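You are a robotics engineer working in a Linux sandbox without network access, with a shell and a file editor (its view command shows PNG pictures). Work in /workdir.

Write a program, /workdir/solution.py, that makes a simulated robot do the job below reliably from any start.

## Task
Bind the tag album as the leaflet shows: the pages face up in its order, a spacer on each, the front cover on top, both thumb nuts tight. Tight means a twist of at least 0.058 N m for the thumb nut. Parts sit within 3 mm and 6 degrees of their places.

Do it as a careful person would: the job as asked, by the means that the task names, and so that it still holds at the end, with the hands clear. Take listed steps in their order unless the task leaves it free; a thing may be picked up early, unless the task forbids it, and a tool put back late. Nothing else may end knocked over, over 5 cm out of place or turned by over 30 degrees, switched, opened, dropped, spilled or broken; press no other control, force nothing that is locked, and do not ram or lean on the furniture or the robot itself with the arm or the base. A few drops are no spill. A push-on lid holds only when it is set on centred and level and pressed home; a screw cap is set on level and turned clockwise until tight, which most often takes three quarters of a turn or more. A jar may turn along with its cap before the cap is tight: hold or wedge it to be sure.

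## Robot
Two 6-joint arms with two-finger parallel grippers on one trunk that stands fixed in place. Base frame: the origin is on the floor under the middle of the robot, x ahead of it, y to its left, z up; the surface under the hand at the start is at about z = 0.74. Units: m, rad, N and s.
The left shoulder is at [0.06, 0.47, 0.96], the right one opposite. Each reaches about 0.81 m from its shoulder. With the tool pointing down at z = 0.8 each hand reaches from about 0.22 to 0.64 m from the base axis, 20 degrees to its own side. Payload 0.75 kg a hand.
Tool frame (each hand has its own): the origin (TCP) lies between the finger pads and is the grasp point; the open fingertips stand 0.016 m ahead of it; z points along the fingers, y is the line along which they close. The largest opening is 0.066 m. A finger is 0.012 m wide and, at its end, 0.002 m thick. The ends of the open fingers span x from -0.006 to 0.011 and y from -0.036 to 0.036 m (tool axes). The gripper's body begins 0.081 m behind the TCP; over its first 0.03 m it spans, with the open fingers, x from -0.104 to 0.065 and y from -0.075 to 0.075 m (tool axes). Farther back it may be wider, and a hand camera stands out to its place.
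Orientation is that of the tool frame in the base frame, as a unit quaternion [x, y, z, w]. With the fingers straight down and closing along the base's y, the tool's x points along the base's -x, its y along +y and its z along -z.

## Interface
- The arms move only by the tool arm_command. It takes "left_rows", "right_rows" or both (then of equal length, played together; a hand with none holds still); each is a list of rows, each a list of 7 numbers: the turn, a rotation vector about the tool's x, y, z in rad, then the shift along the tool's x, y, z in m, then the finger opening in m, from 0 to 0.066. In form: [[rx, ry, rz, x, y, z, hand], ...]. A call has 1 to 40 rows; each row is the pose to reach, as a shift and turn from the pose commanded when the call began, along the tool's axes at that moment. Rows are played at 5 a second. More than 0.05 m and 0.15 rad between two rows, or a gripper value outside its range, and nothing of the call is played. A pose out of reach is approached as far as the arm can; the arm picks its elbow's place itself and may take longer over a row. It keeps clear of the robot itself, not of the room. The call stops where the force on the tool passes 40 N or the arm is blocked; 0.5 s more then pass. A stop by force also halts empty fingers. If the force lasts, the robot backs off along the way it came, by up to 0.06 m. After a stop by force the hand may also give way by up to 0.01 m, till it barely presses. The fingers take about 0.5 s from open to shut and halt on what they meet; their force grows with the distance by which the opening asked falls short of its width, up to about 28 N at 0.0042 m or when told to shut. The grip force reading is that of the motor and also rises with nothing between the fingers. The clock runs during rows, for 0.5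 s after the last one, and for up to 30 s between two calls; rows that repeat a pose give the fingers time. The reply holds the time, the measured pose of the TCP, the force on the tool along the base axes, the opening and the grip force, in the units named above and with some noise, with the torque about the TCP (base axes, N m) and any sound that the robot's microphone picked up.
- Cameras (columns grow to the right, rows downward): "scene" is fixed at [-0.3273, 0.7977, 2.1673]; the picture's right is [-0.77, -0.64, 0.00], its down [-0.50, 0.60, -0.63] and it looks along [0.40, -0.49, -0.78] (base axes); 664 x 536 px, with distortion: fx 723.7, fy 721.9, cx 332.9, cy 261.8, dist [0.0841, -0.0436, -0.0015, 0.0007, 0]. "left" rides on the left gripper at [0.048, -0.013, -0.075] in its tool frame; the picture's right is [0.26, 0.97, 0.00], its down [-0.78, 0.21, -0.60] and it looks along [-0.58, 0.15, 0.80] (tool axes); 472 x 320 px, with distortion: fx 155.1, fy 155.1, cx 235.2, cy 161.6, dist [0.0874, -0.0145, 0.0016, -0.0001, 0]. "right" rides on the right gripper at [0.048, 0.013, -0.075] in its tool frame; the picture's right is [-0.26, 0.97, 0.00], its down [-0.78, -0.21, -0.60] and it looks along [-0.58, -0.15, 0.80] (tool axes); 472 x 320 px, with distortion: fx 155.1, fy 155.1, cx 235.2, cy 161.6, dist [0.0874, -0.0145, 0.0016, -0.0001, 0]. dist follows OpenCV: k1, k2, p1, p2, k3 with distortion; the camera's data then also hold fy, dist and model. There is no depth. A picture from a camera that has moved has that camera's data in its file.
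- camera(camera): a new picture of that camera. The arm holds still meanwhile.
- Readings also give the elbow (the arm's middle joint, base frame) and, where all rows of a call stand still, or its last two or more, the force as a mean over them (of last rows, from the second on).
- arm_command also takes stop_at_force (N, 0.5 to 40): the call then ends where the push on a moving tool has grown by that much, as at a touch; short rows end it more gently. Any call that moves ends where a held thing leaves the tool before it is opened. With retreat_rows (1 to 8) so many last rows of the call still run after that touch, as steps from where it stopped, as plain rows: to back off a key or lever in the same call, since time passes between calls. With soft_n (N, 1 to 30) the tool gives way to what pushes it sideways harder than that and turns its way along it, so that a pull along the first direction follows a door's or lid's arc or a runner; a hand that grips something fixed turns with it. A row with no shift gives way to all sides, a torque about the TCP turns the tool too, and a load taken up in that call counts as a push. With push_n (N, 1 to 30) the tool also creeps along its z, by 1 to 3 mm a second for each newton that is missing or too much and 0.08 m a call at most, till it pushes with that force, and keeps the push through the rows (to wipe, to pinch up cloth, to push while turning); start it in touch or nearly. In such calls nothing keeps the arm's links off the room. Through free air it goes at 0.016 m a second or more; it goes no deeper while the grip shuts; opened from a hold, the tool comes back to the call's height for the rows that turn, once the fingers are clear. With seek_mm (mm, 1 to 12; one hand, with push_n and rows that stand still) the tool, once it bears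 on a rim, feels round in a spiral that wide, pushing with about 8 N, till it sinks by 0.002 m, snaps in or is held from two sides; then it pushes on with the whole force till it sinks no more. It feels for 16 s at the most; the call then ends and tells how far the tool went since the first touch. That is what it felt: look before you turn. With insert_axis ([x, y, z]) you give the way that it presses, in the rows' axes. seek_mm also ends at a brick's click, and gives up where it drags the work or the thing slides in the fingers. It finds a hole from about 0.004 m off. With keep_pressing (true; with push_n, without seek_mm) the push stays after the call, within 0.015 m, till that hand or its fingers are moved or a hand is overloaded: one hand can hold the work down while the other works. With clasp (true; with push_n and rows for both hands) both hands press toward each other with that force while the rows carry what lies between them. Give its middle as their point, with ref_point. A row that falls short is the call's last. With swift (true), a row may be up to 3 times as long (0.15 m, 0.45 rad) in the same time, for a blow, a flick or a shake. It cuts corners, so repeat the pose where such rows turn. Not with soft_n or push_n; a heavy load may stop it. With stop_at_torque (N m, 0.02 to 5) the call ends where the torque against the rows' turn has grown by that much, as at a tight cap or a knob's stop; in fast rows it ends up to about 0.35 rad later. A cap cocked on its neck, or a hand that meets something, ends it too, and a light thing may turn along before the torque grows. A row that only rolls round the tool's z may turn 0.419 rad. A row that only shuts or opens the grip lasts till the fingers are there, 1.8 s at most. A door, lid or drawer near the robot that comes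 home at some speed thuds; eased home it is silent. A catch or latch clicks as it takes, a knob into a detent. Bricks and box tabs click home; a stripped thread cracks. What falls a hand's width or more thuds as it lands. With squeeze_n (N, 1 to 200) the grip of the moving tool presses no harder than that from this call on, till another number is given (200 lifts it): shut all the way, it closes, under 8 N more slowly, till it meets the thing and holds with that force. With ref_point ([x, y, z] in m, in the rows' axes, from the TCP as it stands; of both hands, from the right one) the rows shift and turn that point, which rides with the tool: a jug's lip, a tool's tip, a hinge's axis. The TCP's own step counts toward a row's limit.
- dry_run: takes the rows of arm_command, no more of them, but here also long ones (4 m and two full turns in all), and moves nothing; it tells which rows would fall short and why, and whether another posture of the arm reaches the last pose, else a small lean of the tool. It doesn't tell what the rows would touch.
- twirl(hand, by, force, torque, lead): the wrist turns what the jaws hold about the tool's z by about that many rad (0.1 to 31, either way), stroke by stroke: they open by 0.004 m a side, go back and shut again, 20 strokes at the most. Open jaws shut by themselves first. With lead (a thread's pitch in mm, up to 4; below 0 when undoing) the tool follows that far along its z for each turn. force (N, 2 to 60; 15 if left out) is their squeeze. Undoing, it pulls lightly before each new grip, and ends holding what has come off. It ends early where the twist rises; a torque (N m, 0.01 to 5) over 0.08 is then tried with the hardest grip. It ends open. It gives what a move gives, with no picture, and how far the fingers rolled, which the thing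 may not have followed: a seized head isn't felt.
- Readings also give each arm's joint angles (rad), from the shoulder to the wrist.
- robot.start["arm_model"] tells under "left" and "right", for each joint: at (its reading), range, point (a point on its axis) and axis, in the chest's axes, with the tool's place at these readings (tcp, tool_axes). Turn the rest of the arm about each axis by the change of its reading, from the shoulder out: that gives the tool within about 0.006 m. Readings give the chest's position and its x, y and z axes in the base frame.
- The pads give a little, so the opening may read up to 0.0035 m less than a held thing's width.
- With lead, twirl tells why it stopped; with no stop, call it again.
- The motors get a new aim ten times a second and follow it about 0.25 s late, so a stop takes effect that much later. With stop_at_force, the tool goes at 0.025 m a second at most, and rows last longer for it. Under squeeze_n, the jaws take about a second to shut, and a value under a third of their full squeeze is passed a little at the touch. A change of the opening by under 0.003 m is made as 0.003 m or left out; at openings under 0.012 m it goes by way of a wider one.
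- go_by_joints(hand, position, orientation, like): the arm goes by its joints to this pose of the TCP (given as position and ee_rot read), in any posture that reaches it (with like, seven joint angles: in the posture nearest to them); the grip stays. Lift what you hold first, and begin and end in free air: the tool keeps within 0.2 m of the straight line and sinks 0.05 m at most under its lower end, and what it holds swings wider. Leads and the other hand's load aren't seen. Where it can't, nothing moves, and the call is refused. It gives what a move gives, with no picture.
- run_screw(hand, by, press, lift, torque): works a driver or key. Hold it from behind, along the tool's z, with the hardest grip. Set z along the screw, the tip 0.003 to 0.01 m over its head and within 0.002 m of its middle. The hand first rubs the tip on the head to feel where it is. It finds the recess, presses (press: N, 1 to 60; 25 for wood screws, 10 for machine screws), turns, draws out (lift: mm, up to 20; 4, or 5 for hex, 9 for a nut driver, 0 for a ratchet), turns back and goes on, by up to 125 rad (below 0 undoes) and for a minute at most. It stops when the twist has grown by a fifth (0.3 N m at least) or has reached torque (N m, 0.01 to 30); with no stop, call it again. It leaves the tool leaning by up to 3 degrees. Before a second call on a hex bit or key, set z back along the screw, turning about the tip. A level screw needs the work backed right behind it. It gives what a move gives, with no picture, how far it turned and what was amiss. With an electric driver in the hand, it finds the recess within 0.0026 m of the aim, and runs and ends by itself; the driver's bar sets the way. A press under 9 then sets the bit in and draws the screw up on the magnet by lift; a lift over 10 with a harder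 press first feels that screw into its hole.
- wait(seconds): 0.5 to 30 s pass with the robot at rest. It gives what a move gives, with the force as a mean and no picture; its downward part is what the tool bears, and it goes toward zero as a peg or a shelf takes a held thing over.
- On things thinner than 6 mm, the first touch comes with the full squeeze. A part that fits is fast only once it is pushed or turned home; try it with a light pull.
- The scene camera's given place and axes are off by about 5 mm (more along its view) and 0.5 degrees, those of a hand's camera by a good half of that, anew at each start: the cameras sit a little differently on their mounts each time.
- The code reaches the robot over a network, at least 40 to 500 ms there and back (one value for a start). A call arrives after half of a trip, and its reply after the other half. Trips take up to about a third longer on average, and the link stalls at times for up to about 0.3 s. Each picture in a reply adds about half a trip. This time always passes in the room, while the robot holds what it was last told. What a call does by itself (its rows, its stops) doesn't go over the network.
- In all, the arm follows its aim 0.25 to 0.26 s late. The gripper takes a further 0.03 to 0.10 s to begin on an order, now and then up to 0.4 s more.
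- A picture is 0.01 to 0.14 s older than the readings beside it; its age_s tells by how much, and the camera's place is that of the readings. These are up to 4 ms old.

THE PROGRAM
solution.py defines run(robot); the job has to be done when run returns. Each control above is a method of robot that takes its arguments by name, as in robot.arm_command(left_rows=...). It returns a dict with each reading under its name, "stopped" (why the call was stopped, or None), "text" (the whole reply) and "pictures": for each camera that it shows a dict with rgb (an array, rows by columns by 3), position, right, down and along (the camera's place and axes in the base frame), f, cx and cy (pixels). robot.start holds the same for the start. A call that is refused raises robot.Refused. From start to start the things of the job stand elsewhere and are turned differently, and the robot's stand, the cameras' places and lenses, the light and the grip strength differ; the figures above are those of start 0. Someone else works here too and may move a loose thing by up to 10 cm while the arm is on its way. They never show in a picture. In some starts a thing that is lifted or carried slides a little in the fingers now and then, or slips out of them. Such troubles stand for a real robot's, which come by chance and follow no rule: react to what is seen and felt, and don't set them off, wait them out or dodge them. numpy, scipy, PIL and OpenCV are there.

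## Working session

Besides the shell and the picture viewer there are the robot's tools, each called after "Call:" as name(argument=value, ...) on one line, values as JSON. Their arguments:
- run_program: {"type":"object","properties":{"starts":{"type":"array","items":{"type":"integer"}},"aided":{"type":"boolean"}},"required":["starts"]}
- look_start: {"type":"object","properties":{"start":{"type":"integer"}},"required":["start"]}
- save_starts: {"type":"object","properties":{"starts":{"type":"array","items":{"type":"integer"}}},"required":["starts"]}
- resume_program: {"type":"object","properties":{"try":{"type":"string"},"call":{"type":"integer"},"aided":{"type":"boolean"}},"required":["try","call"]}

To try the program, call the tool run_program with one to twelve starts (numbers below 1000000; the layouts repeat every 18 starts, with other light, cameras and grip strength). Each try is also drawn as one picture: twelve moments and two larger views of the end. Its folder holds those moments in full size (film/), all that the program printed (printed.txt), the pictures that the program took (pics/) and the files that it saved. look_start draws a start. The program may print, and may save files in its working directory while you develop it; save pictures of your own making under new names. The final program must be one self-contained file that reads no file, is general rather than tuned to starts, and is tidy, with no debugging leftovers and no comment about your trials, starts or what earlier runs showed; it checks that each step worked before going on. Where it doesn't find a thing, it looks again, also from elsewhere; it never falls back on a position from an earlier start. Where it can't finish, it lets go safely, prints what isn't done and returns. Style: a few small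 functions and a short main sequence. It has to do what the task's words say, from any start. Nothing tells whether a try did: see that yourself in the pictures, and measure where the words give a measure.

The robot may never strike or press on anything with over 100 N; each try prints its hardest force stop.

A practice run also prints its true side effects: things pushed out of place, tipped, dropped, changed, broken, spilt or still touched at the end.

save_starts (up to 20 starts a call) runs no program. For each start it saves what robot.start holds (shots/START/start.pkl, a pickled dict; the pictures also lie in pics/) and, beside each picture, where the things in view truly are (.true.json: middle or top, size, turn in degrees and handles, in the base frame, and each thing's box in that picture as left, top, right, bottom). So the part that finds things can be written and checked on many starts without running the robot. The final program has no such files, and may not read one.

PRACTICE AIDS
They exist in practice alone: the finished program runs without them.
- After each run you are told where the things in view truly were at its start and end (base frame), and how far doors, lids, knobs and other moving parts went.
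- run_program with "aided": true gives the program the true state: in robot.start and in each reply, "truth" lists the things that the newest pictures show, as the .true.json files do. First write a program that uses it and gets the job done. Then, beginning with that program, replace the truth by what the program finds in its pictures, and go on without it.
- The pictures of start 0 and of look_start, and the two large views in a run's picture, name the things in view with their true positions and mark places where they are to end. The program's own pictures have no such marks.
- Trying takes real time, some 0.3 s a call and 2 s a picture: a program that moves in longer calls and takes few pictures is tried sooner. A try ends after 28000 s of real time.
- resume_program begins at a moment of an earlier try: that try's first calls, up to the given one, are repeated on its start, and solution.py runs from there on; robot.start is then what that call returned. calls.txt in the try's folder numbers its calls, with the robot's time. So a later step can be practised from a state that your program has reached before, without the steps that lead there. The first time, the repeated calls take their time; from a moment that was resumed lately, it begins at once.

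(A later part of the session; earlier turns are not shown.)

```bash
cd /workdir && sed -n 1,420p solution.py
```

```text
from contextlib import suppress
from itertools import chain, islice, product

import cv2
import numpy as np
from numpy.linalg import inv, norm
from scipy.linalg import expm
from scipy.ndimage import map_coordinates
from scipy.spatial import ConvexHull
from scipy.spatial.transform import Rotation

MM = 0.001
TABLE, BOARD, RISER = 0.740, 0.748, 0.756


# ---------------------------------------------------------------- geometry

def pose(shift=(0, 0, 0), turn=(0, 0, 0)):
    T = np.eye(4)
    T[:3, :3] = cv2.Rodrigues(np.array(turn, float))[0]
    T[:3, 3] = shift
    return T


def flat(x=0.0, y=0.0, z=0.0, yaw=0.0):
    return pose((x, y, z), (0, 0, yaw))


def up(height):
    return pose((0, 0, height))


def nudge(step):
    """The screw motion with these rates of shift and turn."""
    return expm(np.r_[np.c_[np.cross(np.eye(3), step[3:]), step[:3]], np.zeros((1, 4))])


def twist(T):
    return np.r_[T[:3, 3], Rotation.from_matrix(T[:3, :3]).as_rotvec()]


def carry(T, points):
    return points @ T[:3, :3].T + T[:3, 3]


def heading(T):
    return np.arctan2(T[1, 0], T[0, 0])


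def slope(function, size, step=1e-5):
    """Value and numerical Jacobian of a function at zero."""
    value = function(np.zeros(size))
    return value, np.stack([(function(d) - value) / step for d in np.eye(size) * step], -1)


def block(x0, x1, half_width, depth=0.0):
    return np.array([(x, y, z) for x in (x0, x1) for y in (-half_width, half_width) for z in (0, -depth)]) * MM


def lathe(y, *rings):
    angles = np.arange(24) * np.pi / 12
    return np.array([(r * np.cos(a), y + r * np.sin(a), z) for r, z in rings for a in angles]) * MM


# ---------------------------------------------------------------- the parts

class Shape:
    """A part's frame lies on its top face between the holes, with x towards the free end."""

    def __init__(self, body, label=None, holes=True):
        self.body, self.label = body, label
        self.middle = np.r_[body.mean(0)[:2], 0]
        self.radius = norm(body[:, :2] - self.middle[:2], axis=1).max()
        self.thick = -body[:, 2].min()
        gaps = [lathe(y, (3.5, 0), (3.5, -self.thick / MM)) for y in (-17, 17) if holes] + ([] if label is None else [label])
        self.pieces = [(body, 1)] + [(gap, -1) for gap in gaps]


PAGE = Shape(block(-10, 116, 29, 2.25), block(14, 76, 23.1))
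FRONT = Shape(block(-10, 125, 29, 3), block(17, 122, 26.1))
BACK = Shape(block(-10, 125, 29, 3), block(19.2, 121.1, 24.9), holes=False)
SPACER = Shape(block(-9, 9, 29, 5))
NUT = Shape(lathe(0, (6.5, 0), (9, -3), (9, -13.5)), holes=False)
POST = 0.051
BOOK = block(-13, 128, 32, 62) + (0, 0, 0.059)
FINGER = np.array([(8.8, 0, 15.7), (8.8, 1.5, 15.7), (-1.15, 0, 15.7), (-1.15, 1.5, 15.7),
                   (14.9, 0, -14), (14.9, 13.7, -14), (-11.15, 2.6, -14), (-11.15, 13.7, -14)]) * MM
TIPS = np.array([3, 0, 15.7]) * MM
PALM = np.array(list(product(np.linspace(-104, 65, 9), np.linspace(-75, 75, 7), [-75]))) * MM

# log(red / green), log(blue / green), log brightness over the surroundings
COLOURS = {"pink": (0.33, 0.03, 0.15), "yellow": (0.15, -0.68, 0.03), "green": (-0.16, -0.24, -0.03),
           "blue": (-0.16, 0.15, 0.04), "purple": (0.20, 0.26, 0.05), "teal": (-0.33, -0.04, -0.2),
           "brown": (0.29, -0.18, -0.46), "brass": (0.30, -0.88, -0.45), "white": (0.04, -0.10, 0.3),
           "board": (0.15, -0.28, 0.15), "table": (0.26, -0.38, -0.05), "black": (0.1, -0.1, -1.6)}


def post(y, height):
    """What shows of a post above a stack of that height, in the back cover's frame."""
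    return lathe(y / MM, (1.7, POST / MM), (2.5, POST / MM - 0.8), (2.5, max(height / MM, 30))), 1


# ---------------------------------------------------------------- pictures

ROUGH = np.diag([0.005, 0.005, 0.003, 0.02, 0.02, 0.06]) ** 2
REACHES = (4, 3, 2, 2), (9, 6, 4, 2, 2)  # how many pixels off an edge is sought, round by round


def fingers(opening):
    return [(FINGER + (0, opening / 2, 0)) * (1, side, 1) for side in (-1, 1)]


class View:
    """One picture of a hand's camera. Poses given to it are in the camera's frame."""

    def __init__(self, shot):
        self.shot, self.screens = shot, []
        rgb = np.asarray(shot["rgb"], np.float32)
        self.light = (rgb / 255) ** 2.2
        light = np.log(cv2.GaussianBlur(rgb, (0, 0), 0.6) + 8)
        bright = light.mean(-1)
        lit = (bright > 4.0).astype(np.float32)
        around = cv2.blur(bright * lit + 0.005, (91, 91)) / cv2.blur(lit + 0.001, (91, 91))
        look = np.stack([light[..., 0] - light[..., 1], light[..., 2] - light[..., 1], bright - around])
        red, blue, bright = look[:, None] - np.float32(list(COLOURS.values())).T[..., None, None]
        red -= np.clip(red, -0.15, 0) * ((rgb[..., 0] > 250) & (rgb[..., 1] < 250))  # where red is clipped, there is more
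        odds = -((red / 0.09) ** 2 + (blue / 0.1) ** 2 + (bright / 0.3) ** 2) / 2
        odds = np.exp(odds - odds.max(0))
        self.maps = dict(zip(COLOURS, odds / odds.sum(0)))
        self.maps["nut"] = self.maps["yellow"] = self.maps["yellow"] + self.maps["brass"]
        self.maps["nut or cover"] = self.maps["nut"] + self.maps["teal"]  # here a nut on a cover does not stand out

    def pixels(self, points):
        depth = np.maximum(points[..., 2], 1e-3)
        x, y = points[..., 0] / depth, points[..., 1] / depth
        k1, k2, p1, p2, k3 = self.shot["dist"]
        r = np.minimum(x * x + y * y, 4.0)
        grow = 1 + r * (k1 + r * (k2 + r * k3))
        return np.stack([self.shot["f"] * (x * grow + 2 * p1 * x * y + p2 * (r + 2 * x * x)) + self.shot["cx"],
                         self.shot["fy"] * (y * grow + p1 * (r + 2 * y * y) + 2 * p2 * x * y) + self.shot["cy"]], -1)

    def screen(self, corners):
        """Notes a convex body that hides what lies behind it."""
        if corners[:, 2].min() > 0:
            self.screens.append(ConvexHull(corners[:, :2] / corners[:, 2:]).equations)

    def shows(self, points, margin=3):
        rays = points / np.maximum(points[..., 2:], 1e-3)
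        at = self.pixels(points)
        free = ((at > margin) & (at < np.array(self.light.shape[1::-1]) - margin)).all(-1)
        for sides in self.screens:
            free &= (rays @ sides.T).max(-1) > margin / self.shot["f"]
        return free

    def sample(self, image, at):
        if image.ndim == 3:
            return np.stack([self.sample(image[..., c], at) for c in range(3)], -1)
        return map_coordinates(image, (at[..., 1], at[..., 0]), order=1, mode="nearest")

    def outline(self, T, piece, sense):
        """Points on the outline of a convex piece, their pixels, and the normals that lead off the part."""
        corners = carry(T, piece)
        rays = corners[:, :2] / np.maximum(corners[:, 2:], 1e-3)
        ring = cv2.convexHull(rays.astype(np.float32), returnPoints=False)[:, 0]
        ring = np.r_[ring, ring[0]]
        length = np.r_[0, np.cumsum(norm(np.diff(rays[ring], axis=0), axis=1))] * self.shot["f"]
        marks = np.linspace(0, length[-1], int(np.clip(length[-1] / 2.5, 8, 160)), endpoint=False)
        points = np.stack([np.interp(marks + np.c_[[-1.5, 0, 1.5]], length, piece[ring, i], period=length[-1])
                           for i in range(3)], -1)
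        before, at, after = self.pixels(carry(T, points))
        along = after - before
        smooth = norm(along, axis=1) > 0.92 * (norm(at - before, axis=1) + norm(after - at, axis=1))
        normals = sense * along[:, ::-1] * (1, -1) / (norm(along, axis=1)[:, None] + 1e-9)
        points = points[1]
        if sense < 0:  # what shows through a hole is bounded by the rims opposite to its outer outline
            points[:, 2] = piece[:, 2].min() - points[:, 2]
        keep = smooth & self.shows(carry(T, points))
        return points[keep], self.pixels(carry(T, points[keep])), normals[keep]

    def edges(self, at, normals, colour, reach):
        """How far along each normal the part's colour ends, and whether there is a clear edge."""
        steps = np.arange(-reach - 2, reach + 2.1, 0.5)
        line = at[:, None] + normals[:, None] * steps[:, None]
        aside = normals[:, None, ::-1] * (0.7, -0.7)
        light = (self.sample(self.light, line + aside) + self.sample(self.light, line - aside)) / 2
        like = self.sample(self.maps[colour], line)
        if colour == "nut":  # its top glares, and its flanks are as dark as its shadow
            light = np.dstack([light ** 0.45, 0.07 * like])
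        jump = norm(light[:, 5:-1] - light[:, 1:-5], axis=-1)
        inner = jump[:, 1:-1]
        contrast = inner / np.sqrt((light[:, 6:-2, :3] + light[:, 2:-6, :3]).mean(-1) + 1e-3)
        worth = np.sqrt(contrast) * (0.3 + np.maximum(like[:, :-8] - like[:, 8:], -0.25))
        worth *= (inner >= jump[:, :-2]) * (inner >= jump[:, 2:]) * np.exp(-0.5 * (steps[4:-4] / reach) ** 2)
        rows, best = np.arange(len(at)), worth.argmax(1)
        a, b, c = (jump[rows, best + k] for k in range(3))
        offset = steps[4:-4][best] + 0.25 * (c - a) / np.maximum(2 * b - a - c, 1e-6)
        return offset, (worth[rows, best] > 0) & (contrast[rows, best] > 0.055)

    def fit(self, T, pieces, colour, prior, spread, reaches=REACHES[0]):
        """Lays outlines on the picture's edges. Gives the pose, what the edges alone tell, and their support."""
        for reach in reaches:
            points, at, normals = (np.concatenate(p) for p in zip(*(self.outline(T, *piece) for piece in pieces)))
            if len(points) < 8:
                return None
            offset, clear = self.edges(at, normals, colour, reach)
            J = slope(lambda d: (self.pixels(carry(T @ nudge(d), points)) * normals).sum(1), 6)[1]
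            step, firm = np.zeros(6), inv(spread)
            for scale in (reach, reach / 2, reach / 4, reach / 4):
                weight = clear / (1 + ((offset - J @ step) / scale) ** 2) / 0.7 ** 2
                known, pull = J.T @ (J * weight[:, None]), J.T @ (weight * offset)
                step = np.linalg.solve(known + firm, pull + firm @ twist(inv(T) @ prior))
            T = T @ nudge(step)
        good = clear & (np.abs(offset - J @ step) < 0.9)
        return T, known, pull - known @ step, good.mean()

    def locate(self, T, thing, reach, swing, thorough=False):
        """A thing's pose close to a guess, and how well its colour and its edges bear that out."""
        shift, score = match([(self, T)], thing.shape, thing.colour, reach, swing)
        rival = match([(self, T @ shift)], thing.shape, thing.below.colour, 0.002, 0)[1] if thing.below else 0
        if score < max(2 * rival, 0.08 * in_sight(self, T, thing.shape)):
            return None, score, 0.0
        shifts = [shift, flat()] + [flat(x, y) for x, y in product((-0.005, 0, 0.005), repeat=2) if (x or y) and thorough]
        found, support = self.best_fit([T @ shift for shift in shifts], thing.shape, thing.colour, ROUGH)
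        return found, score, support

    def best_fit(self, starts, shape, colour, spread):
        """The best supported fit from several starting poses, the likeliest first, and its support."""
        best = (None, 0.0)
        for T, reaches in ((T, reaches) for T in starts for reaches in REACHES[:1 if shape is NUT else 2]):
            found = self.fit(T, shape.pieces, colour, T, spread, reaches)
            if found and found[3] > 1.08 * best[1]:
                best = (found[0], found[3])
            if best[1] > 0.85:
                break
        return best


def in_sight(view, T, shape):
    """The share of a shape that a picture shows from close enough."""
    points = carry(T, shape.middle + (shape.body - shape.middle) * np.linspace(0.2, 1, 5)[:, None, None])
    return view.shows(points).mean() if points[..., 2].min() > 0.01 and points[..., 2].mean() < 0.33 else 0.0


def match(sights, shape, colour, reach, swing, taken=()):
    """The shift (within reach along x and y) and turn (within swing) that best lay a shape on its colour.

    Each sight is a picture with the same unshifted pose as it lies before that camera. Taken are bodies,
    in that pose's frame, that account for the colour where they lie.
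    """
    cell = max(np.max(reach) / 250, shape.radius / 50, 0.7 * MM)
    size, span = int((shape.radius + 5 * MM) / cell), (np.ones(2) * reach / cell).astype(int)
    x, y = np.meshgrid(*(np.arange(-size - n, size + n + 1) * cell for n in span))
    plane, total, weights = np.stack([x, y, 0 * x], -1), 0, 1e-6
    for view, T in sights:
        points = carry(T, plane + shape.middle - (0, 0, shape.thick / 2))
        like = view.maps[colour] - (0 if shape.label is None else 0.5 * view.maps["white"])
        weight = view.shows(points, 1) / norm(points, axis=-1) ** 4
        total, weights = total + weight * view.sample(like, view.pixels(points)), weights + weight
    like, window = (total / weights).astype(np.float32), plane[span[1]:-span[1], span[0]:-span[0]]
    for body in taken:
        corners = cv2.convexHull(((body - shape.middle)[:, :2] / cell + span + size).round().astype(np.int32))
        cv2.fillConvexPoly(like, corners, 0)
        cv2.polylines(like, [corners], True, 0, int(0.008 / cell))
    steps = 0 if shape is NUT else int(swing * shape.radius / (2 * cell))
    best = (-np.inf,)
    for yaw in np.arange(-steps, steps + 1) * swing / max(steps, 1):
        scores = cv2.matchTemplate(like, stencil(shape, carry(flat(yaw=-yaw), window)), cv2.TM_CCORR)
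        _, score, _, place = cv2.minMaxLoc(scores)
        best = max(best, (score, *(place - span) * cell, yaw))
    score, dx, dy, yaw = best
    return pose(shape.middle) @ flat(dx, dy, 0, yaw) @ pose(-shape.middle), score


def stencil(shape, points):
    """Weights that favour a shape's face and count against its label and its surroundings."""
    def beyond(box):
        return (np.abs(points + shape.middle - box.mean(0)) - np.ptp(box, axis=0) / 2)[..., :2].max(-1)

    out = norm(points, axis=-1) - shape.radius if shape is NUT else beyond(shape.body)
    against = [(out > MM) & (out < 5 * MM)] + ([] if shape.label is None else [beyond(shape.label) < 0])
    face = (out < 0) & (shape.label is None or beyond(shape.label) > 3.2 * MM)
    return (face / face.sum() - sum(a / a.sum() for a in against) / len(against)).astype(np.float32)


# ---------------------------------------------------------------- the arms

JOINTS, STEERING = [0, 1, 3, 4, 5, 6], [0, 1, 4, 5]
DROOP = np.array([0, -12, 4, 0, -4, 0]) * 1e-3
FRICTION = np.array([2.5, 17, 8.5, 3, 3.5, 3.5]) * 1e-3
DOWN = np.diag([-1.0, 1, -1, 1])
OPEN, TRUNK = 0.066, 0.14
# errors of an arm: joint zeros, sag under its weight, local remainder, camera mount
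ERRORS = np.r_[0.02, 0.02, 0.02, 0.04, 0.04, 0.05, 0.04, 0.04, 0.05, [0.0012] * 3, [0.005] * 3, [0.004] * 3, [0.005] * 3]
LOCAL = slice(9, 15)


class Trouble(Exception):
    """A step that cannot be done."""


class Arm:
    """Joint readings on one side, true poses on the other, and the errors that lie between them."""

    def __init__(self, robot, side, errors):
        self.robot, self.side, self.errors = robot, side, errors
        start, model = robot.start, robot.start["arm_model"][side]
        self.rest, self.limits, self.axes, self.points = (np.array(model[key])[JOINTS]
                                                          for key in ("at", "range", "axis", "point"))
        self.points += start["chest position"]
        self.axes /= norm(self.axes, axis=1)[:, None]
        self.tool = pose(np.add(model["tcp"], start["chest position"]),
                         Rotation.from_matrix(np.transpose(model["tool_axes"])).as_rotvec())
        self.lead, self.friction, self.grip, self.load, self.twists = DROOP.copy(), FRICTION.copy(), OPEN, None, []
        self.read(start)
        shot = start["pictures"][side]
        lens = pose(shot["position"], Rotation.from_matrix(np.c_[shot["right"], shot["down"], shot["along"]]).as_rotvec())
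        self.lens = inv(self.forward(self.q)) @ lens

    def forward(self, q):
        T = np.eye(4)
        for axis, point, angle in zip(self.axes, self.points, q - self.rest):
            joint = pose(turn=axis * angle)
            joint[:3, 3] = point - joint[:3, :3] @ point
            T = T @ joint
        return T @ self.tool

    def hand(self, q=None, errors=None):
        """True pose of the tool."""
        q, e = self.q if q is None else q, self.errors if errors is None else errors
        upper, fore, tool = np.sin(np.cumsum(q[[1, 2, 4]]) + (0.2, 0, 0)) * (0.3, 0.3, 0.2)
        bend = e[:6].copy()
        bend[[1, 2, 4]] += e[6:9] * (upper + 0.6 * fore + 0.25 * tool - 0.35, fore + 0.4 * tool - 0.25, tool)
        T = self.forward(q + bend)
        return pose(T[:3, 3] + e[9:12], e[12:15]) @ pose(-T[:3, 3]) @ T

    def mount(self, errors=None):
        e = self.errors if errors is None else errors
        return pose(e[15:18]) @ self.lens @ pose(turn=e[18:21])

    def before(self, errors=None):
        """Turns poses in the room into poses before the camera."""
        return inv(self.hand(errors=errors) @ self.mount(errors))

    def held(self):
        """Pose of the held thing in the tool's frame. It is kept as the camera saw it."""
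        return self.mount() @ self.load

    def solve(self, goal, q, model=None):
        model, q = model or self.hand, np.array(q, float)
        for _ in range(25):
            miss, J = slope(lambda d: twist(inv(goal) @ model(q + d)), 6)
            step = np.linalg.solve(J.T @ J + 1e-7 * np.eye(6), J.T @ miss)
            q -= step / max(1, 2 * np.abs(step).max())
            if np.abs(miss).max() < 1e-3:
                break
        return q

    def reading(self, key):
        return self.reply[f"{self.side}_{key}"]

    def read(self, reply):
        self.reply = reply
        told = pose(self.reading("position"), Rotation.from_quat(self.reading("ee_rot")).as_rotvec())
        self.q = self.solve(told, np.array(self.reading("joint angles"))[JOINTS], self.forward)
        self.width = self.reading("width")

    def plan(self, goal, spare=0.0):
        """Joint readings for a true pose, or None if it is out of reach or leaves less to spare at the limits."""
        wrist = carry(goal, np.array([0, 0, -0.2])) - self.points[1]
        if norm(wrist) > 0.612 - 0.06 * spare or carry(goal, PALM)[:, 0].min() < TRUNK + 0.05 * spare:
            return None
        bearing = np.arctan2(wrist[1], wrist[0]) * self.axes[0, 2]
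        seed = np.array([bearing, 0.5, 1.5, 0, 1.1, 0])
        seed[5] = -heading(inv(self.hand(seed)) @ goal)
        q = self.solve(goal, seed)
        q[5] = (q[5] + np.pi) % (2 * np.pi) - np.pi
        inside = (np.minimum(q - self.limits[:, 0], self.limits[:, 1] - q) > 0.04 + 0.4 * spare).all()
        return q if inside and q[2] > 0.35 + spare and q[4] > 0.1 + spare and norm(twist(inv(goal) @ self.hand(q))) < 1e-3 else None

    def eased(self, goal):
        """Joint readings for a true pose, with the tool leaning a little where it must, or None."""
        across = np.cross((0, 0, 1), goal[:3, 3] - self.points[1])
        tips = carry(goal, TIPS)
        for lean in (0, -0.04, 0.04, -0.08, 0.08, -0.15, 0.15):
            q = self.plan(pose(tips, lean * across / norm(across)) @ pose(-tips) @ goal)
            if q is not None:
                return q
        return None

    def command(self, rows, **options):
        reply = self.robot.arm_command(**{self.side + "_rows": [[*map(float, row), self.grip] for row in rows]}, **options)
        self.read(reply)
        if self.holding():
            self.taken[0].carried = self.hand() @ self.held()
        return reply["stopped"]

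    def drive(self, path, pace=0.004):
        """Follows joint readings. Before a joint sets off, its aim takes up the friction that it has to overcome."""
        start, last, lead, way = self.q, self.q, self.lead, np.zeros(6)
        band = self.friction * (1, 0.4 + 0.85 * np.sin(path[-1][1] + 0.2), 1, 1, 1, 1)
        aims = [last + lead]
        for q in path:
            moving = np.abs(q - last) > 4e-4
            way = np.where(moving, np.sign(q - last), way)
            lead, before, last = np.where(moving, DROOP + way * band, lead), last, np.where(moving, q, last)
            for aim in [before + lead, last + lead][len(aims) > 1:]:
                step = twist(inv(self.forward(aims[-1])) @ self.forward(aim))
                rows = max(norm(step[:3]) / min(0.045, 1.5 * pace), norm(step[3:]) / 0.14)
                aims += list(np.linspace(aims[-1], aim, 2 + int(rows))[1:])
        aims += aims[-1:] * 2
        for first in range(0, len(aims) - 1, 30):
            base = inv(self.forward(aims[first]))
            stopped = self.command([np.roll(twist(base @ self.forward(aim)), 3) for aim in aims[first + 1:first + 31]])
            if stopped:
                self.lead = DROOP.copy()
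                return stopped
        turned = (way * (self.lead - DROOP) < 0) & (np.abs(last - start) < 0.1)
        self.friction = np.clip(self.friction + 0.15 * turned * way * (last - self.q), FRICTION * 0.4, FRICTION * 1.8)
        moved = way * (self.q - start) > 1e-3
        self.lead = np.where(moved, lead, np.clip(aims[-1] - self.q, DROOP - band, DROOP + band))
```

```bash
cd /workdir && sed -n 420,860p solution.py
```

```text
        self.lead = np.where(moved, lead, np.clip(aims[-1] - self.q, DROOP - band, DROOP + band))
        return None

    def move(self, goal, pace=0.025):
        """Takes the tool to a true pose along a straight line, slowing down towards the end."""
        here, end = self.hand()[:3, 3], self.eased(goal)
        if end is None:
            raise Trouble(f"the {self.side} hand cannot reach {goal[:3, 3].round(3)}")
        goal = self.hand(end)
        length = norm(goal[:3, 3] - here) + 1e-6
        longest, shares = min(pace / length, 0.12 / (np.abs(end - self.q).max() + 1e-6)), [1.0]
        while shares[0] > 0:
            shares.insert(0, shares[0] - min(longest, 0.003 / length + 0.7 * (1 - shares[0])))
        path = []
        for share in shares[1:]:
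            q = self.q + share * (end - self.q)
            T = self.hand(q)
            T[:3, 3] = here + share * (goal[:3, 3] - here)
            path.append(self.solve(T, q))
        return self.drive(path, min(pace, 0.004 + length / 4))

    def miss(self, goal, held, q=None):
        """How far something held is from a level goal: along the room's axes, and about the vertical."""
        T = self.hand(q) @ held
        return np.r_[T[:3, 3] - goal[:3, 3], heading(T @ inv(goal))]

    def sink(self, goal, held, depth):
        """A short step down that steers towards the line over a goal. The elbow, which sticks, is left alone."""
        miss, J = slope(lambda d: self.miss(goal, held, self.q + d), 6)
        step = np.zeros(6)
        step[STEERING] = np.linalg.solve(J[:, STEERING], -np.r_[0.65 * miss[:2], depth, 0.5 * miss[3]])
        return self.drive([self.q + step])

    def glide(self, goal, held, depth, within=0.003):
        """Sinks until something held is that far below a goal or goes no deeper. Astray, it does not pass the goal."""
        stalls = 0
        for _ in range(30):
            miss = self.miss(goal, held)
            if miss[2] < -depth or stalls > 2 or self.reading("wrist_force")[2] > 10:
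                return
            if norm(miss[:2]) > within and 0 < miss[2] < 0.004:
                self.sink(goal, held, -0.004 * (miss[2] < 1.2 * MM))
            else:
                self.sink(goal, held, min(0.0025, miss[2] + depth + 0.0012))
                stalls = stalls + 1 if miss[2] - 0.5 * MM < self.miss(goal, held)[2] < 0.003 else 0

    def relax(self):
        """Aims at the middle of the joints' dead bands, where the arm does not creep."""
        step = twist(inv(self.forward(self.q + self.lead)) @ self.forward(self.q + DROOP))
        self.command([np.roll(step, 3)] * 2)
        self.lead = DROOP.copy()

    def holding(self):
        return self.load is not None and self.width > MM

    def fingers_to(self, opening, squeeze=12):
        self.grip = opening
        self.command(np.zeros((3, 6)), squeeze_n=squeeze)


# ---------------------------------------------------------------- what is known of the room

LYING = [0.03, 0.03, 0.0003, 0.002, 0.002, 0.2]
STRAYED = [0.03, 0.03, 0.006, 0.05, 0.05, 0.2]
PLAY = np.diag([0.0006, 0.0006, 0.0006, 0.01, 0.02, 0.025]) ** 2


class Thing:
    """A part. Once on the posts, it lies at a known height over its base, the back cover, and hides the leaf below."""

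    def __init__(self, name, shape, colour):
        self.name, self.shape, self.colour = name, shape, colour
        self.pose, self.carried, self.slot = None, None, None
        self.base, self.below, self.height = self, None, 0.0

    def where(self):
        return None if self.base.pose is None else self.base.pose @ up(self.height)


class World:
    """A Kalman filter over both arms' errors and the poses of the things."""

    def __init__(self, robot, things):
        self.robot, self.things, size = robot, things, len(ERRORS)
        self.arms = [Arm(robot, side, np.zeros(size)) for side in ("left", "right")]
        self.helper, self.worker = self.arms
        self.album, self.stack, self.bare = things[0], things[:1], [-0.017, 0.017]
        self.boards, self.edge, self.leaflet = [], 0.2, 0.7
        for i, arm in enumerate(self.arms):
            arm.slot, arm.seen_from = np.arange(size) + i * size, arm.q
        for i, thing in enumerate(things):
            thing.slot = np.arange(6) + 2 * size + 6 * i
        self.forget()

    def forget(self):
        self.spread = np.diag(np.r_[ERRORS, ERRORS, np.zeros(6 * len(self.things))] ** 2)
        for thing in self.things:
            thing.pose = None

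    def place(self, thing, T, doubt=LYING):
        thing.pose = T
        self.spread[thing.slot] = self.spread[:, thing.slot] = 0
        if T is not None:
            self.loosen(thing, doubt)

    def loosen(self, thing, doubt):
        """Adds doubt in a thing's own axes. It is kept in the room's, where a turn of the whole scene stays unseen."""
        link = slope(lambda d: twist(thing.pose @ nudge(d) @ inv(thing.pose)), 6)[1] * doubt
        self.spread[np.ix_(thing.slot, thing.slot)] += link @ link.T

    def correct(self, change):
        for arm in self.arms:
            arm.errors += change[arm.slot]
        for thing in self.things:
            if thing.pose is not None:
                thing.pose = nudge(change[thing.slot]) @ thing.pose

    def loose(self):
        return [thing for thing in self.things if thing.pose is not None and thing is not self.album]

    def top_leaf(self):
        return [layer for layer in self.stack if layer.shape is not SPACER][-1]

    def view(self, arm, shot=None):
        view = View(shot or self.robot.camera(camera=arm.side)["pictures"][arm.side])
        keep, local = np.exp(-0.03 - norm(arm.q - arm.seen_from) / 0.8), arm.slot[LOCAL]
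        arm.errors[LOCAL] *= keep
        self.spread[local] *= keep
        self.spread[:, local] *= keep
        self.spread[local, local] += (1 - keep ** 2) * ERRORS[LOCAL] ** 2
        arm.seen_from = arm.q
        for finger in fingers(arm.width):
            view.screen(carry(inv(arm.mount()), np.r_[finger[:4], finger[:4] + 2.2 * (finger[4:] - finger[:4])]))
        return view

    def absorb(self, view, slots, predict, start, pieces, colour, needed, play=1e-10 * np.eye(6), **options):
        """Fits outlines near their predicted pose and, given enough support, learns from the fit."""
        def linear():
            T = predict(np.zeros(len(slots)))
            H = slope(lambda d: twist(inv(T) @ predict(d)), len(slots))[1]
            return T, H, H @ self.spread[np.ix_(slots, slots)] @ H.T + play

        prior, _, spread = linear()
        found = view.fit(start, pieces, colour, prior, spread, **options)
        if found is None or found[3] < needed:
            return False
        T, known, pull, _ = found
        done = np.zeros(len(self.spread))
        for _ in range(3):
            guess, H, spread = linear()
            link, damp = self.spread[:, slots] @ H.T, inv(np.eye(6) + known @ spread)
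            change = link @ damp @ (pull + known @ (twist(inv(guess) @ T) + H @ done[slots]))
            self.correct(change - done)
            done = change
        self.spread -= link @ damp @ known @ link.T
        self.spread = (self.spread + self.spread.T) / 2
        return True

    def see_fingers(self, arm, shots):
        """The open fingers' silhouette, which all pictures share, tells how the camera sits."""
        rgb = np.median([shot["rgb"] for shot in shots], 0)
        grey = rgb.mean(-1, keepdims=True)
        view = View(dict(shots[0], rgb=rgb * (grey > 0.6 * np.median(grey[:80]))))
        return self.absorb(view, arm.slot, lambda d: inv(arm.mount(arm.errors + d)), inv(arm.mount()),
                           [(finger, 1) for finger in fingers(arm.width)], "black", 0.4, reaches=(16, 12, 8, 4, 2, 2))

    def seen(self, arm, thing):
        """The thing's pose before the arm's camera, as a function of changes in the arm's errors and its pose."""
        def predict(d):
            return arm.before(arm.errors + d[:-6]) @ nudge(d[-6:]) @ thing.where()
        return np.r_[arm.slot, thing.base.slot], predict

    def see(self, arm, view, thing, reach=0.012, swing=0.12, steady=False):
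        """Looks for a thing close to where it is thought to be. Unless steady, it may have been shifted."""
        T, shape = arm.before() @ thing.where(), thing.shape
        share = in_sight(view, T, shape)
        if share < (0.55 if steady else 0.09):
            return False
        found, _, support = view.locate(T, thing, reach, swing, not steady)
        if support < 0.55:
            return False
        if not steady:
            shift = 0.5 * MM + norm((inv(T) @ found)[:2, 3])
            self.loosen(thing.base, [shift, shift, 0, 0, 0, 0.01 + abs(heading(inv(T) @ found))])
        options = {} if thing.base is thing else {"play": PLAY}
        return self.absorb(view, *self.seen(arm, thing), found, shape.pieces, thing.colour, 0.55, **options)

    def see_album(self, arm, view, reach=0.012):
        """The top layer tells roughly where the posts are, their own outlines tell it exactly."""
        top = self.stack[-1]
        if not self.see(arm, view, top, reach):
            return False
        if self.bare:
            self.absorb(view, *self.seen(arm, self.album), arm.before() @ self.album.pose,
                        [post(y, top.height) for y in self.bare], "brass", 0.4, reaches=(3, 2, 2))
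        return True

    def search(self, sights, thing, levels, middle=(0.45, 0), reach=(0.22, 0.5), slack=0.015, doubt=LYING):
        """Looks for a thing in a whole area, in pictures given with the room as it lies before their cameras."""
        shape = thing.shape
        colour = "nut or cover" if shape is NUT or (shape is FRONT and len(self.bare) < 2) else thing.colour
        taken = [carry(other.where(), other.shape.body) for other in self.things
                 if other.base is not thing.base and other.where() is not None
                 and (other.colour == thing.colour or {other.colour, thing.colour} == {"nut", "yellow"})]
        taken.append(block(0, 400, 800) + (self.leaflet, 0, 0))
        self.place(thing.base, None)
        for _ in range(4):
            finds = []
            for start in (flat(*middle, level + shape.thick) @ pose(-shape.middle) for level in levels):
                shift, score = match([(view, before @ start) for view, before in sights], shape, colour, reach, np.pi,
                                     [carry(inv(start), body) for body in taken])
                finds.append((score, start @ shift))
            score, T = max(finds, key=lambda find: find[0])
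            if score < 0.35:
                break
            if any(in_sight(view, before @ T, shape) > 0.45 and score + view.locate(before @ T, thing, slack, 0.2)[2] > 1.25
                   for view, before in sights):
                self.place(thing.base, T @ up(-thing.height), doubt)
                return True
            taken.append(carry(T, shape.body))
        return False


# ---------------------------------------------------------------- finding the parts

ORDER = ["pink", "yellow", "green", "blue", "purple"]
PARKED = (0.36, 0.34, 0.93, 0)
LOOKOUTS = [(0.33, 0.25, 0.92, 0), (0.47, 0.28, 0.90, 0), (0.45, 0.33, 0.90, -1.57), (0.48, 0.20, 0.89, -1.57),
            (0.42, 0.16, 0.90, 1.2), (0.41, 0.07, 0.90, 0), (0.31, 0.11, 0.90, -1.57)]


def over(arm, x, y, z, yaw):
    """A pose with the fingers down, given for the left arm and mirrored for the right."""
    side = np.sign(arm.points[0, 1])
    return flat(x, y * side, z, yaw * side) @ DOWN


def park(arm):
    rise(arm, 0.87)
    arm.move(over(arm, *PARKED), pace=0.04)


def rise(arm, height):
    here = arm.hand()
    if here[2, 3] < height - 0.005:
        arm.move(pose((0, 0, height - here[2, 3])) @ here)


def survey(world):
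    """Pictures from several places teach the arms' errors; a second pass over them then finds all parts."""
    sights = []
    for arm in world.arms:
        park(arm)
    for arm in world.arms:
        for lookout in LOOKOUTS:
            arm.move(over(arm, *lookout), pace=0.04)
            sights.append((arm, arm.reply, world.robot.camera(camera=arm.side)["pictures"][arm.side]))
        park(arm)
    learn(world, sights)


def map_table(world):
    """The parts mark out the two boards, with the table's edge before them and the leaflet's drawings behind."""
    corners = np.concatenate([carry(thing.pose, thing.shape.body) for thing in world.loose()] + [np.zeros((0, 3))])
    world.boards = [corners[side * corners[:, 1] > 0] for side in (1, -1)]
    if not all(len(board) > 7 for board in world.boards):
        raise Trouble("the parts are nowhere to be seen")
    world.edge = corners[:, 0].min() - 0.02
    world.leaflet = max(corners[:, 0].max(), world.edge + 0.275) + 0.055


def learn(world, sights):
    now = [arm.reply for arm in world.arms]
    pages = [thing for thing in world.things if thing.shape is PAGE]
    for wanted, reach in ((pages, 0.04), (world.things, 0.015)):
        views = []
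        for arm, reply, shot in sights:
            arm.read(reply)
            views.append((world.view(arm, shot), arm.before()))
        world.forget()
        for thing in wanted:
            level = {NUT: BOARD, BACK: TABLE}.get(thing.shape, RISER)
            world.search(views, thing, [level], reach=(0.22, 0.16 if thing.shape is BACK else 0.5), slack=reach)
        for arm in world.arms:
            world.see_fingers(arm, [shot for taker, _, shot in sights if taker is arm])
        for arm, reply, shot in sights:
            arm.read(reply)
            view = world.view(arm, shot)
            for thing in wanted:
                if thing.pose is not None:
                    world.see(arm, view, thing, reach, 0.2, steady=True)
        map_table(world)
    for arm, reply in zip(world.arms, now):
        arm.read(reply)


def find(world, thing):
    """Searches anew for a thing that is not where it was, from one lookout after another."""
    if thing is world.album:
        thing = world.top_leaf()
    last = thing.base.carried if thing.where() is None else thing.where()
    lookouts = [(arm, over(arm, *lookout)) for arm in world.arms for lookout in LOOKOUTS]
    if last is not None:
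        middle = carry(last, thing.shape.middle)
        above = [flat(max(middle[0] - back, 0.26), middle[1], 0.91) @ DOWN for back in (0.04, 0.13)]
        lookouts += [(arm, tool) for arm in world.arms for tool in above if arm.plan(tool, 0.2) is not None]
        lookouts.sort(key=lambda pair: norm(carry(pair[1], np.array([-0.04, 0, 0.16])) - middle))
    thing.base.pose = None
    levels, doubt = [TABLE, BOARD, RISER], STRAYED
    if thing.base is world.album:
        levels, doubt = [TABLE + BACK.thick + thing.height - thing.shape.thick], LYING
    for arm, lookout in lookouts:
        make_way(world, arm)
        arm.grip = OPEN
        arm.move(lookout, pace=0.04)
        view = world.view(arm)
        see_others(world, arm, view)
        if world.album.pose is not None and thing.shape is not PAGE:
            view.screen(carry(arm.before() @ world.album.pose, BOOK))
        found = world.search([(view, arm.before())], thing, levels, lookout[:2, 3], 0.22, doubt=doubt)
        if found and world.see(arm, view, thing) and (thing.shape.label is None or tell_ends(world, thing, doubt)):
            return
        thing.base.pose = None
    raise Trouble(f"the {thing.name} is nowhere to be seen")


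def tell_ends(world, thing, doubt):
    """From afar a leaf's two ends look alike, so a close look decides. Tells whether it shows the leaf."""
    T = thing.where()
    ends = [T, T @ pose(2 * thing.shape.middle, (0, 0, np.pi))]
    for lean, end, arm in product((0, 0.3, -0.3), ends, world.arms):
        tool = flat(*end[:2, 3], 0.82, heading(end)) @ hold_at(0.04, 0, 0, lean)
        if arm.plan(tool, 0.2) is not None:
            make_way(world, arm)
            arm.move(tool)
            view = world.view(arm)
            best = max(ends, key=lambda end: sum(view.locate(arm.before() @ end, thing, 0.025, 0.2, True)[1:]))
            world.place(thing.base, best @ up(-thing.height), doubt)
            return world.see(arm, view, thing, 0.025, 0.2)
    return True


def make_way(world, arm):
    """Parks the other arm and lifts this one clear of everything."""
    for other in world.arms:
        if other is not arm and norm(other.hand()[:3, 3] - over(other, *PARKED)[:3, 3]) > 0.03:
            park(other)
    rise(arm, 0.84)


def see_others(world, arm, view, but=None):
    for thing in world.loose():
        if thing is not but:
            world.see(arm, view, thing, 0.005, 0.06, steady=True)


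def parts():
    """All parts in the order in which they are bound."""
    things = [Thing("back cover", BACK, "teal")]
    for colour in ORDER:
        things += [Thing(colour + " page", PAGE, colour), Thing("spacer", SPACER, "brown")]
    return things + [Thing("front cover", FRONT, "teal")] + [Thing("thumb nut", NUT, "nut") for _ in range(2)]


# ---------------------------------------------------------------- taking and setting down

ASIDE = 0.018
CARRY = 0.814  # what is carried at this height clears the posts
AROUND = np.arange(12) * np.pi / 6


def hold_at(x, z, yaw=0.0, lean=0.0, y=0.0, pad=0.003):
    """A tool pose in a part's frame, with the middle of the fingertips at (x, y, z)."""
    return flat(x, y, z, yaw) @ pose(turn=(0, lean, 0)) @ DOWN @ pose((-pad, 0, -0.0157 - 0.005 * abs(np.sin(lean))))


def grasps(world, thing, final):
    """Tool poses in the thing's frame with the widths they close on, best first. Final ones serve to thread it."""
    shape = thing.shape
    for lean in sorted(np.arange(-4, 5) * 0.15, key=lambda lean: abs(lean - 0.35 * (final and shape is SPACER))):
        if shape is BACK:
            low = max(0.027, world.stack[-1].height + 0.003)
            yield from ((hold_at(0, low, yaw, lean), 0.039) for yaw in (np.pi, 0) if len(world.bare) == 2)
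            yield from ((hold_at(0, low, yaw, lean, y), 0.005) for yaw in AROUND for y in world.bare)
            yield from ((hold_at(0, low, yaw, lean), 0.052) for yaw in (np.pi, 0) if not world.bare)
        elif shape is NUT and not (final and lean):
            yield from ((hold_at(0, -0.0105, yaw, lean), 0.018) for yaw in AROUND)
        elif shape is SPACER:
            yield from ((hold_at(0, -0.0062, yaw, lean), 0.058) for yaw in (0, np.pi) if -0.2 - 0.3 * (not final) < lean < 0.5)
            yield from ((hold_at(0, -0.0062, yaw, lean), 0.018) for yaw in (np.pi / 2, -np.pi / 2) if not final)
        elif shape is not NUT:
            yield hold_at(0.025, -0.0035 - shape.thick, 0, lean), 0.058
            yield from [] if final else [(hold_at(0.055, -0.0035 - shape.thick, np.pi, lean), 0.058)]


def aside(tool, distance=ASIDE):
    """Shifts a tool pose far enough for its camera to see what lay under the held thing."""
    return pose(-distance * np.r_[tool[:2, 0], 0] / norm(tool[:2, 0])) @ tool


def reaches(arm, tool, heights=(0, 0.06)):
    return all(arm.plan(up(height) @ tool, 0.2) is not None for height in heights)


def obstacles(world, thing):
    """The corners of all things but this one, the album taken as high as its posts."""
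    bodies = [carry(other.pose, other.shape.body) for other in world.loose() if other is not thing]
    if thing is not world.album and world.album.pose is not None:
        bodies.append(carry(world.album.pose, BOOK))
    return bodies


def apart(points, bodies, gap):
    """Whether points stay that far from all bodies in plan, or that far above them."""
    return all((np.maximum((np.c_[points[:, :2], np.ones(len(points))] @ ConvexHull(body[:, :2]).equations.T).max(1),
                           points[:, 2] - body[:, 2].max()) > gap).all() for body in bodies)


def room_for(tool, width, bodies, gap=0.003):
    tips = np.concatenate(fingers(min(OPEN, width + 0.02)))
    return apart(carry(tool, PALM), bodies, 0.003) and apart(carry(tool, tips), bodies, gap)


def holds(world, thing, start, final, gap=0.003):
    """The hands, grasps and widths with which a thing can be taken up from a pose."""
    arms, bodies = sorted(world.arms, key=lambda arm: norm(arm.points[1] - start[:3, 3])), obstacles(world, thing)
    for grasp, width in grasps(world, thing, final):
        for arm in [world.worker] if final and thing.shape is NUT else arms:
            if reaches(arm, start @ grasp) and room_for(start @ grasp, width, bodies, gap):
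                yield arm, grasp, width


def way(world, thing, options, goal, final):
    """The first of these holds that brings a thing to a goal, with the turn by which it may end otherwise."""
    for arm, grasp, width in options:
        turns = [0, np.pi][:1 + (thing.shape is SPACER)]
        for turn in AROUND[:1 if final else None] - heading(grasp @ DOWN) if thing.shape is NUT else turns:
            end = goal @ flat(yaw=turn) @ grasp
            if reaches(arm, end) and (reaches(arm, aside(end)) if final else room_for(end, width, obstacles(world, thing))):
                return arm, grasp, width, flat(yaw=turn)
    return None
```

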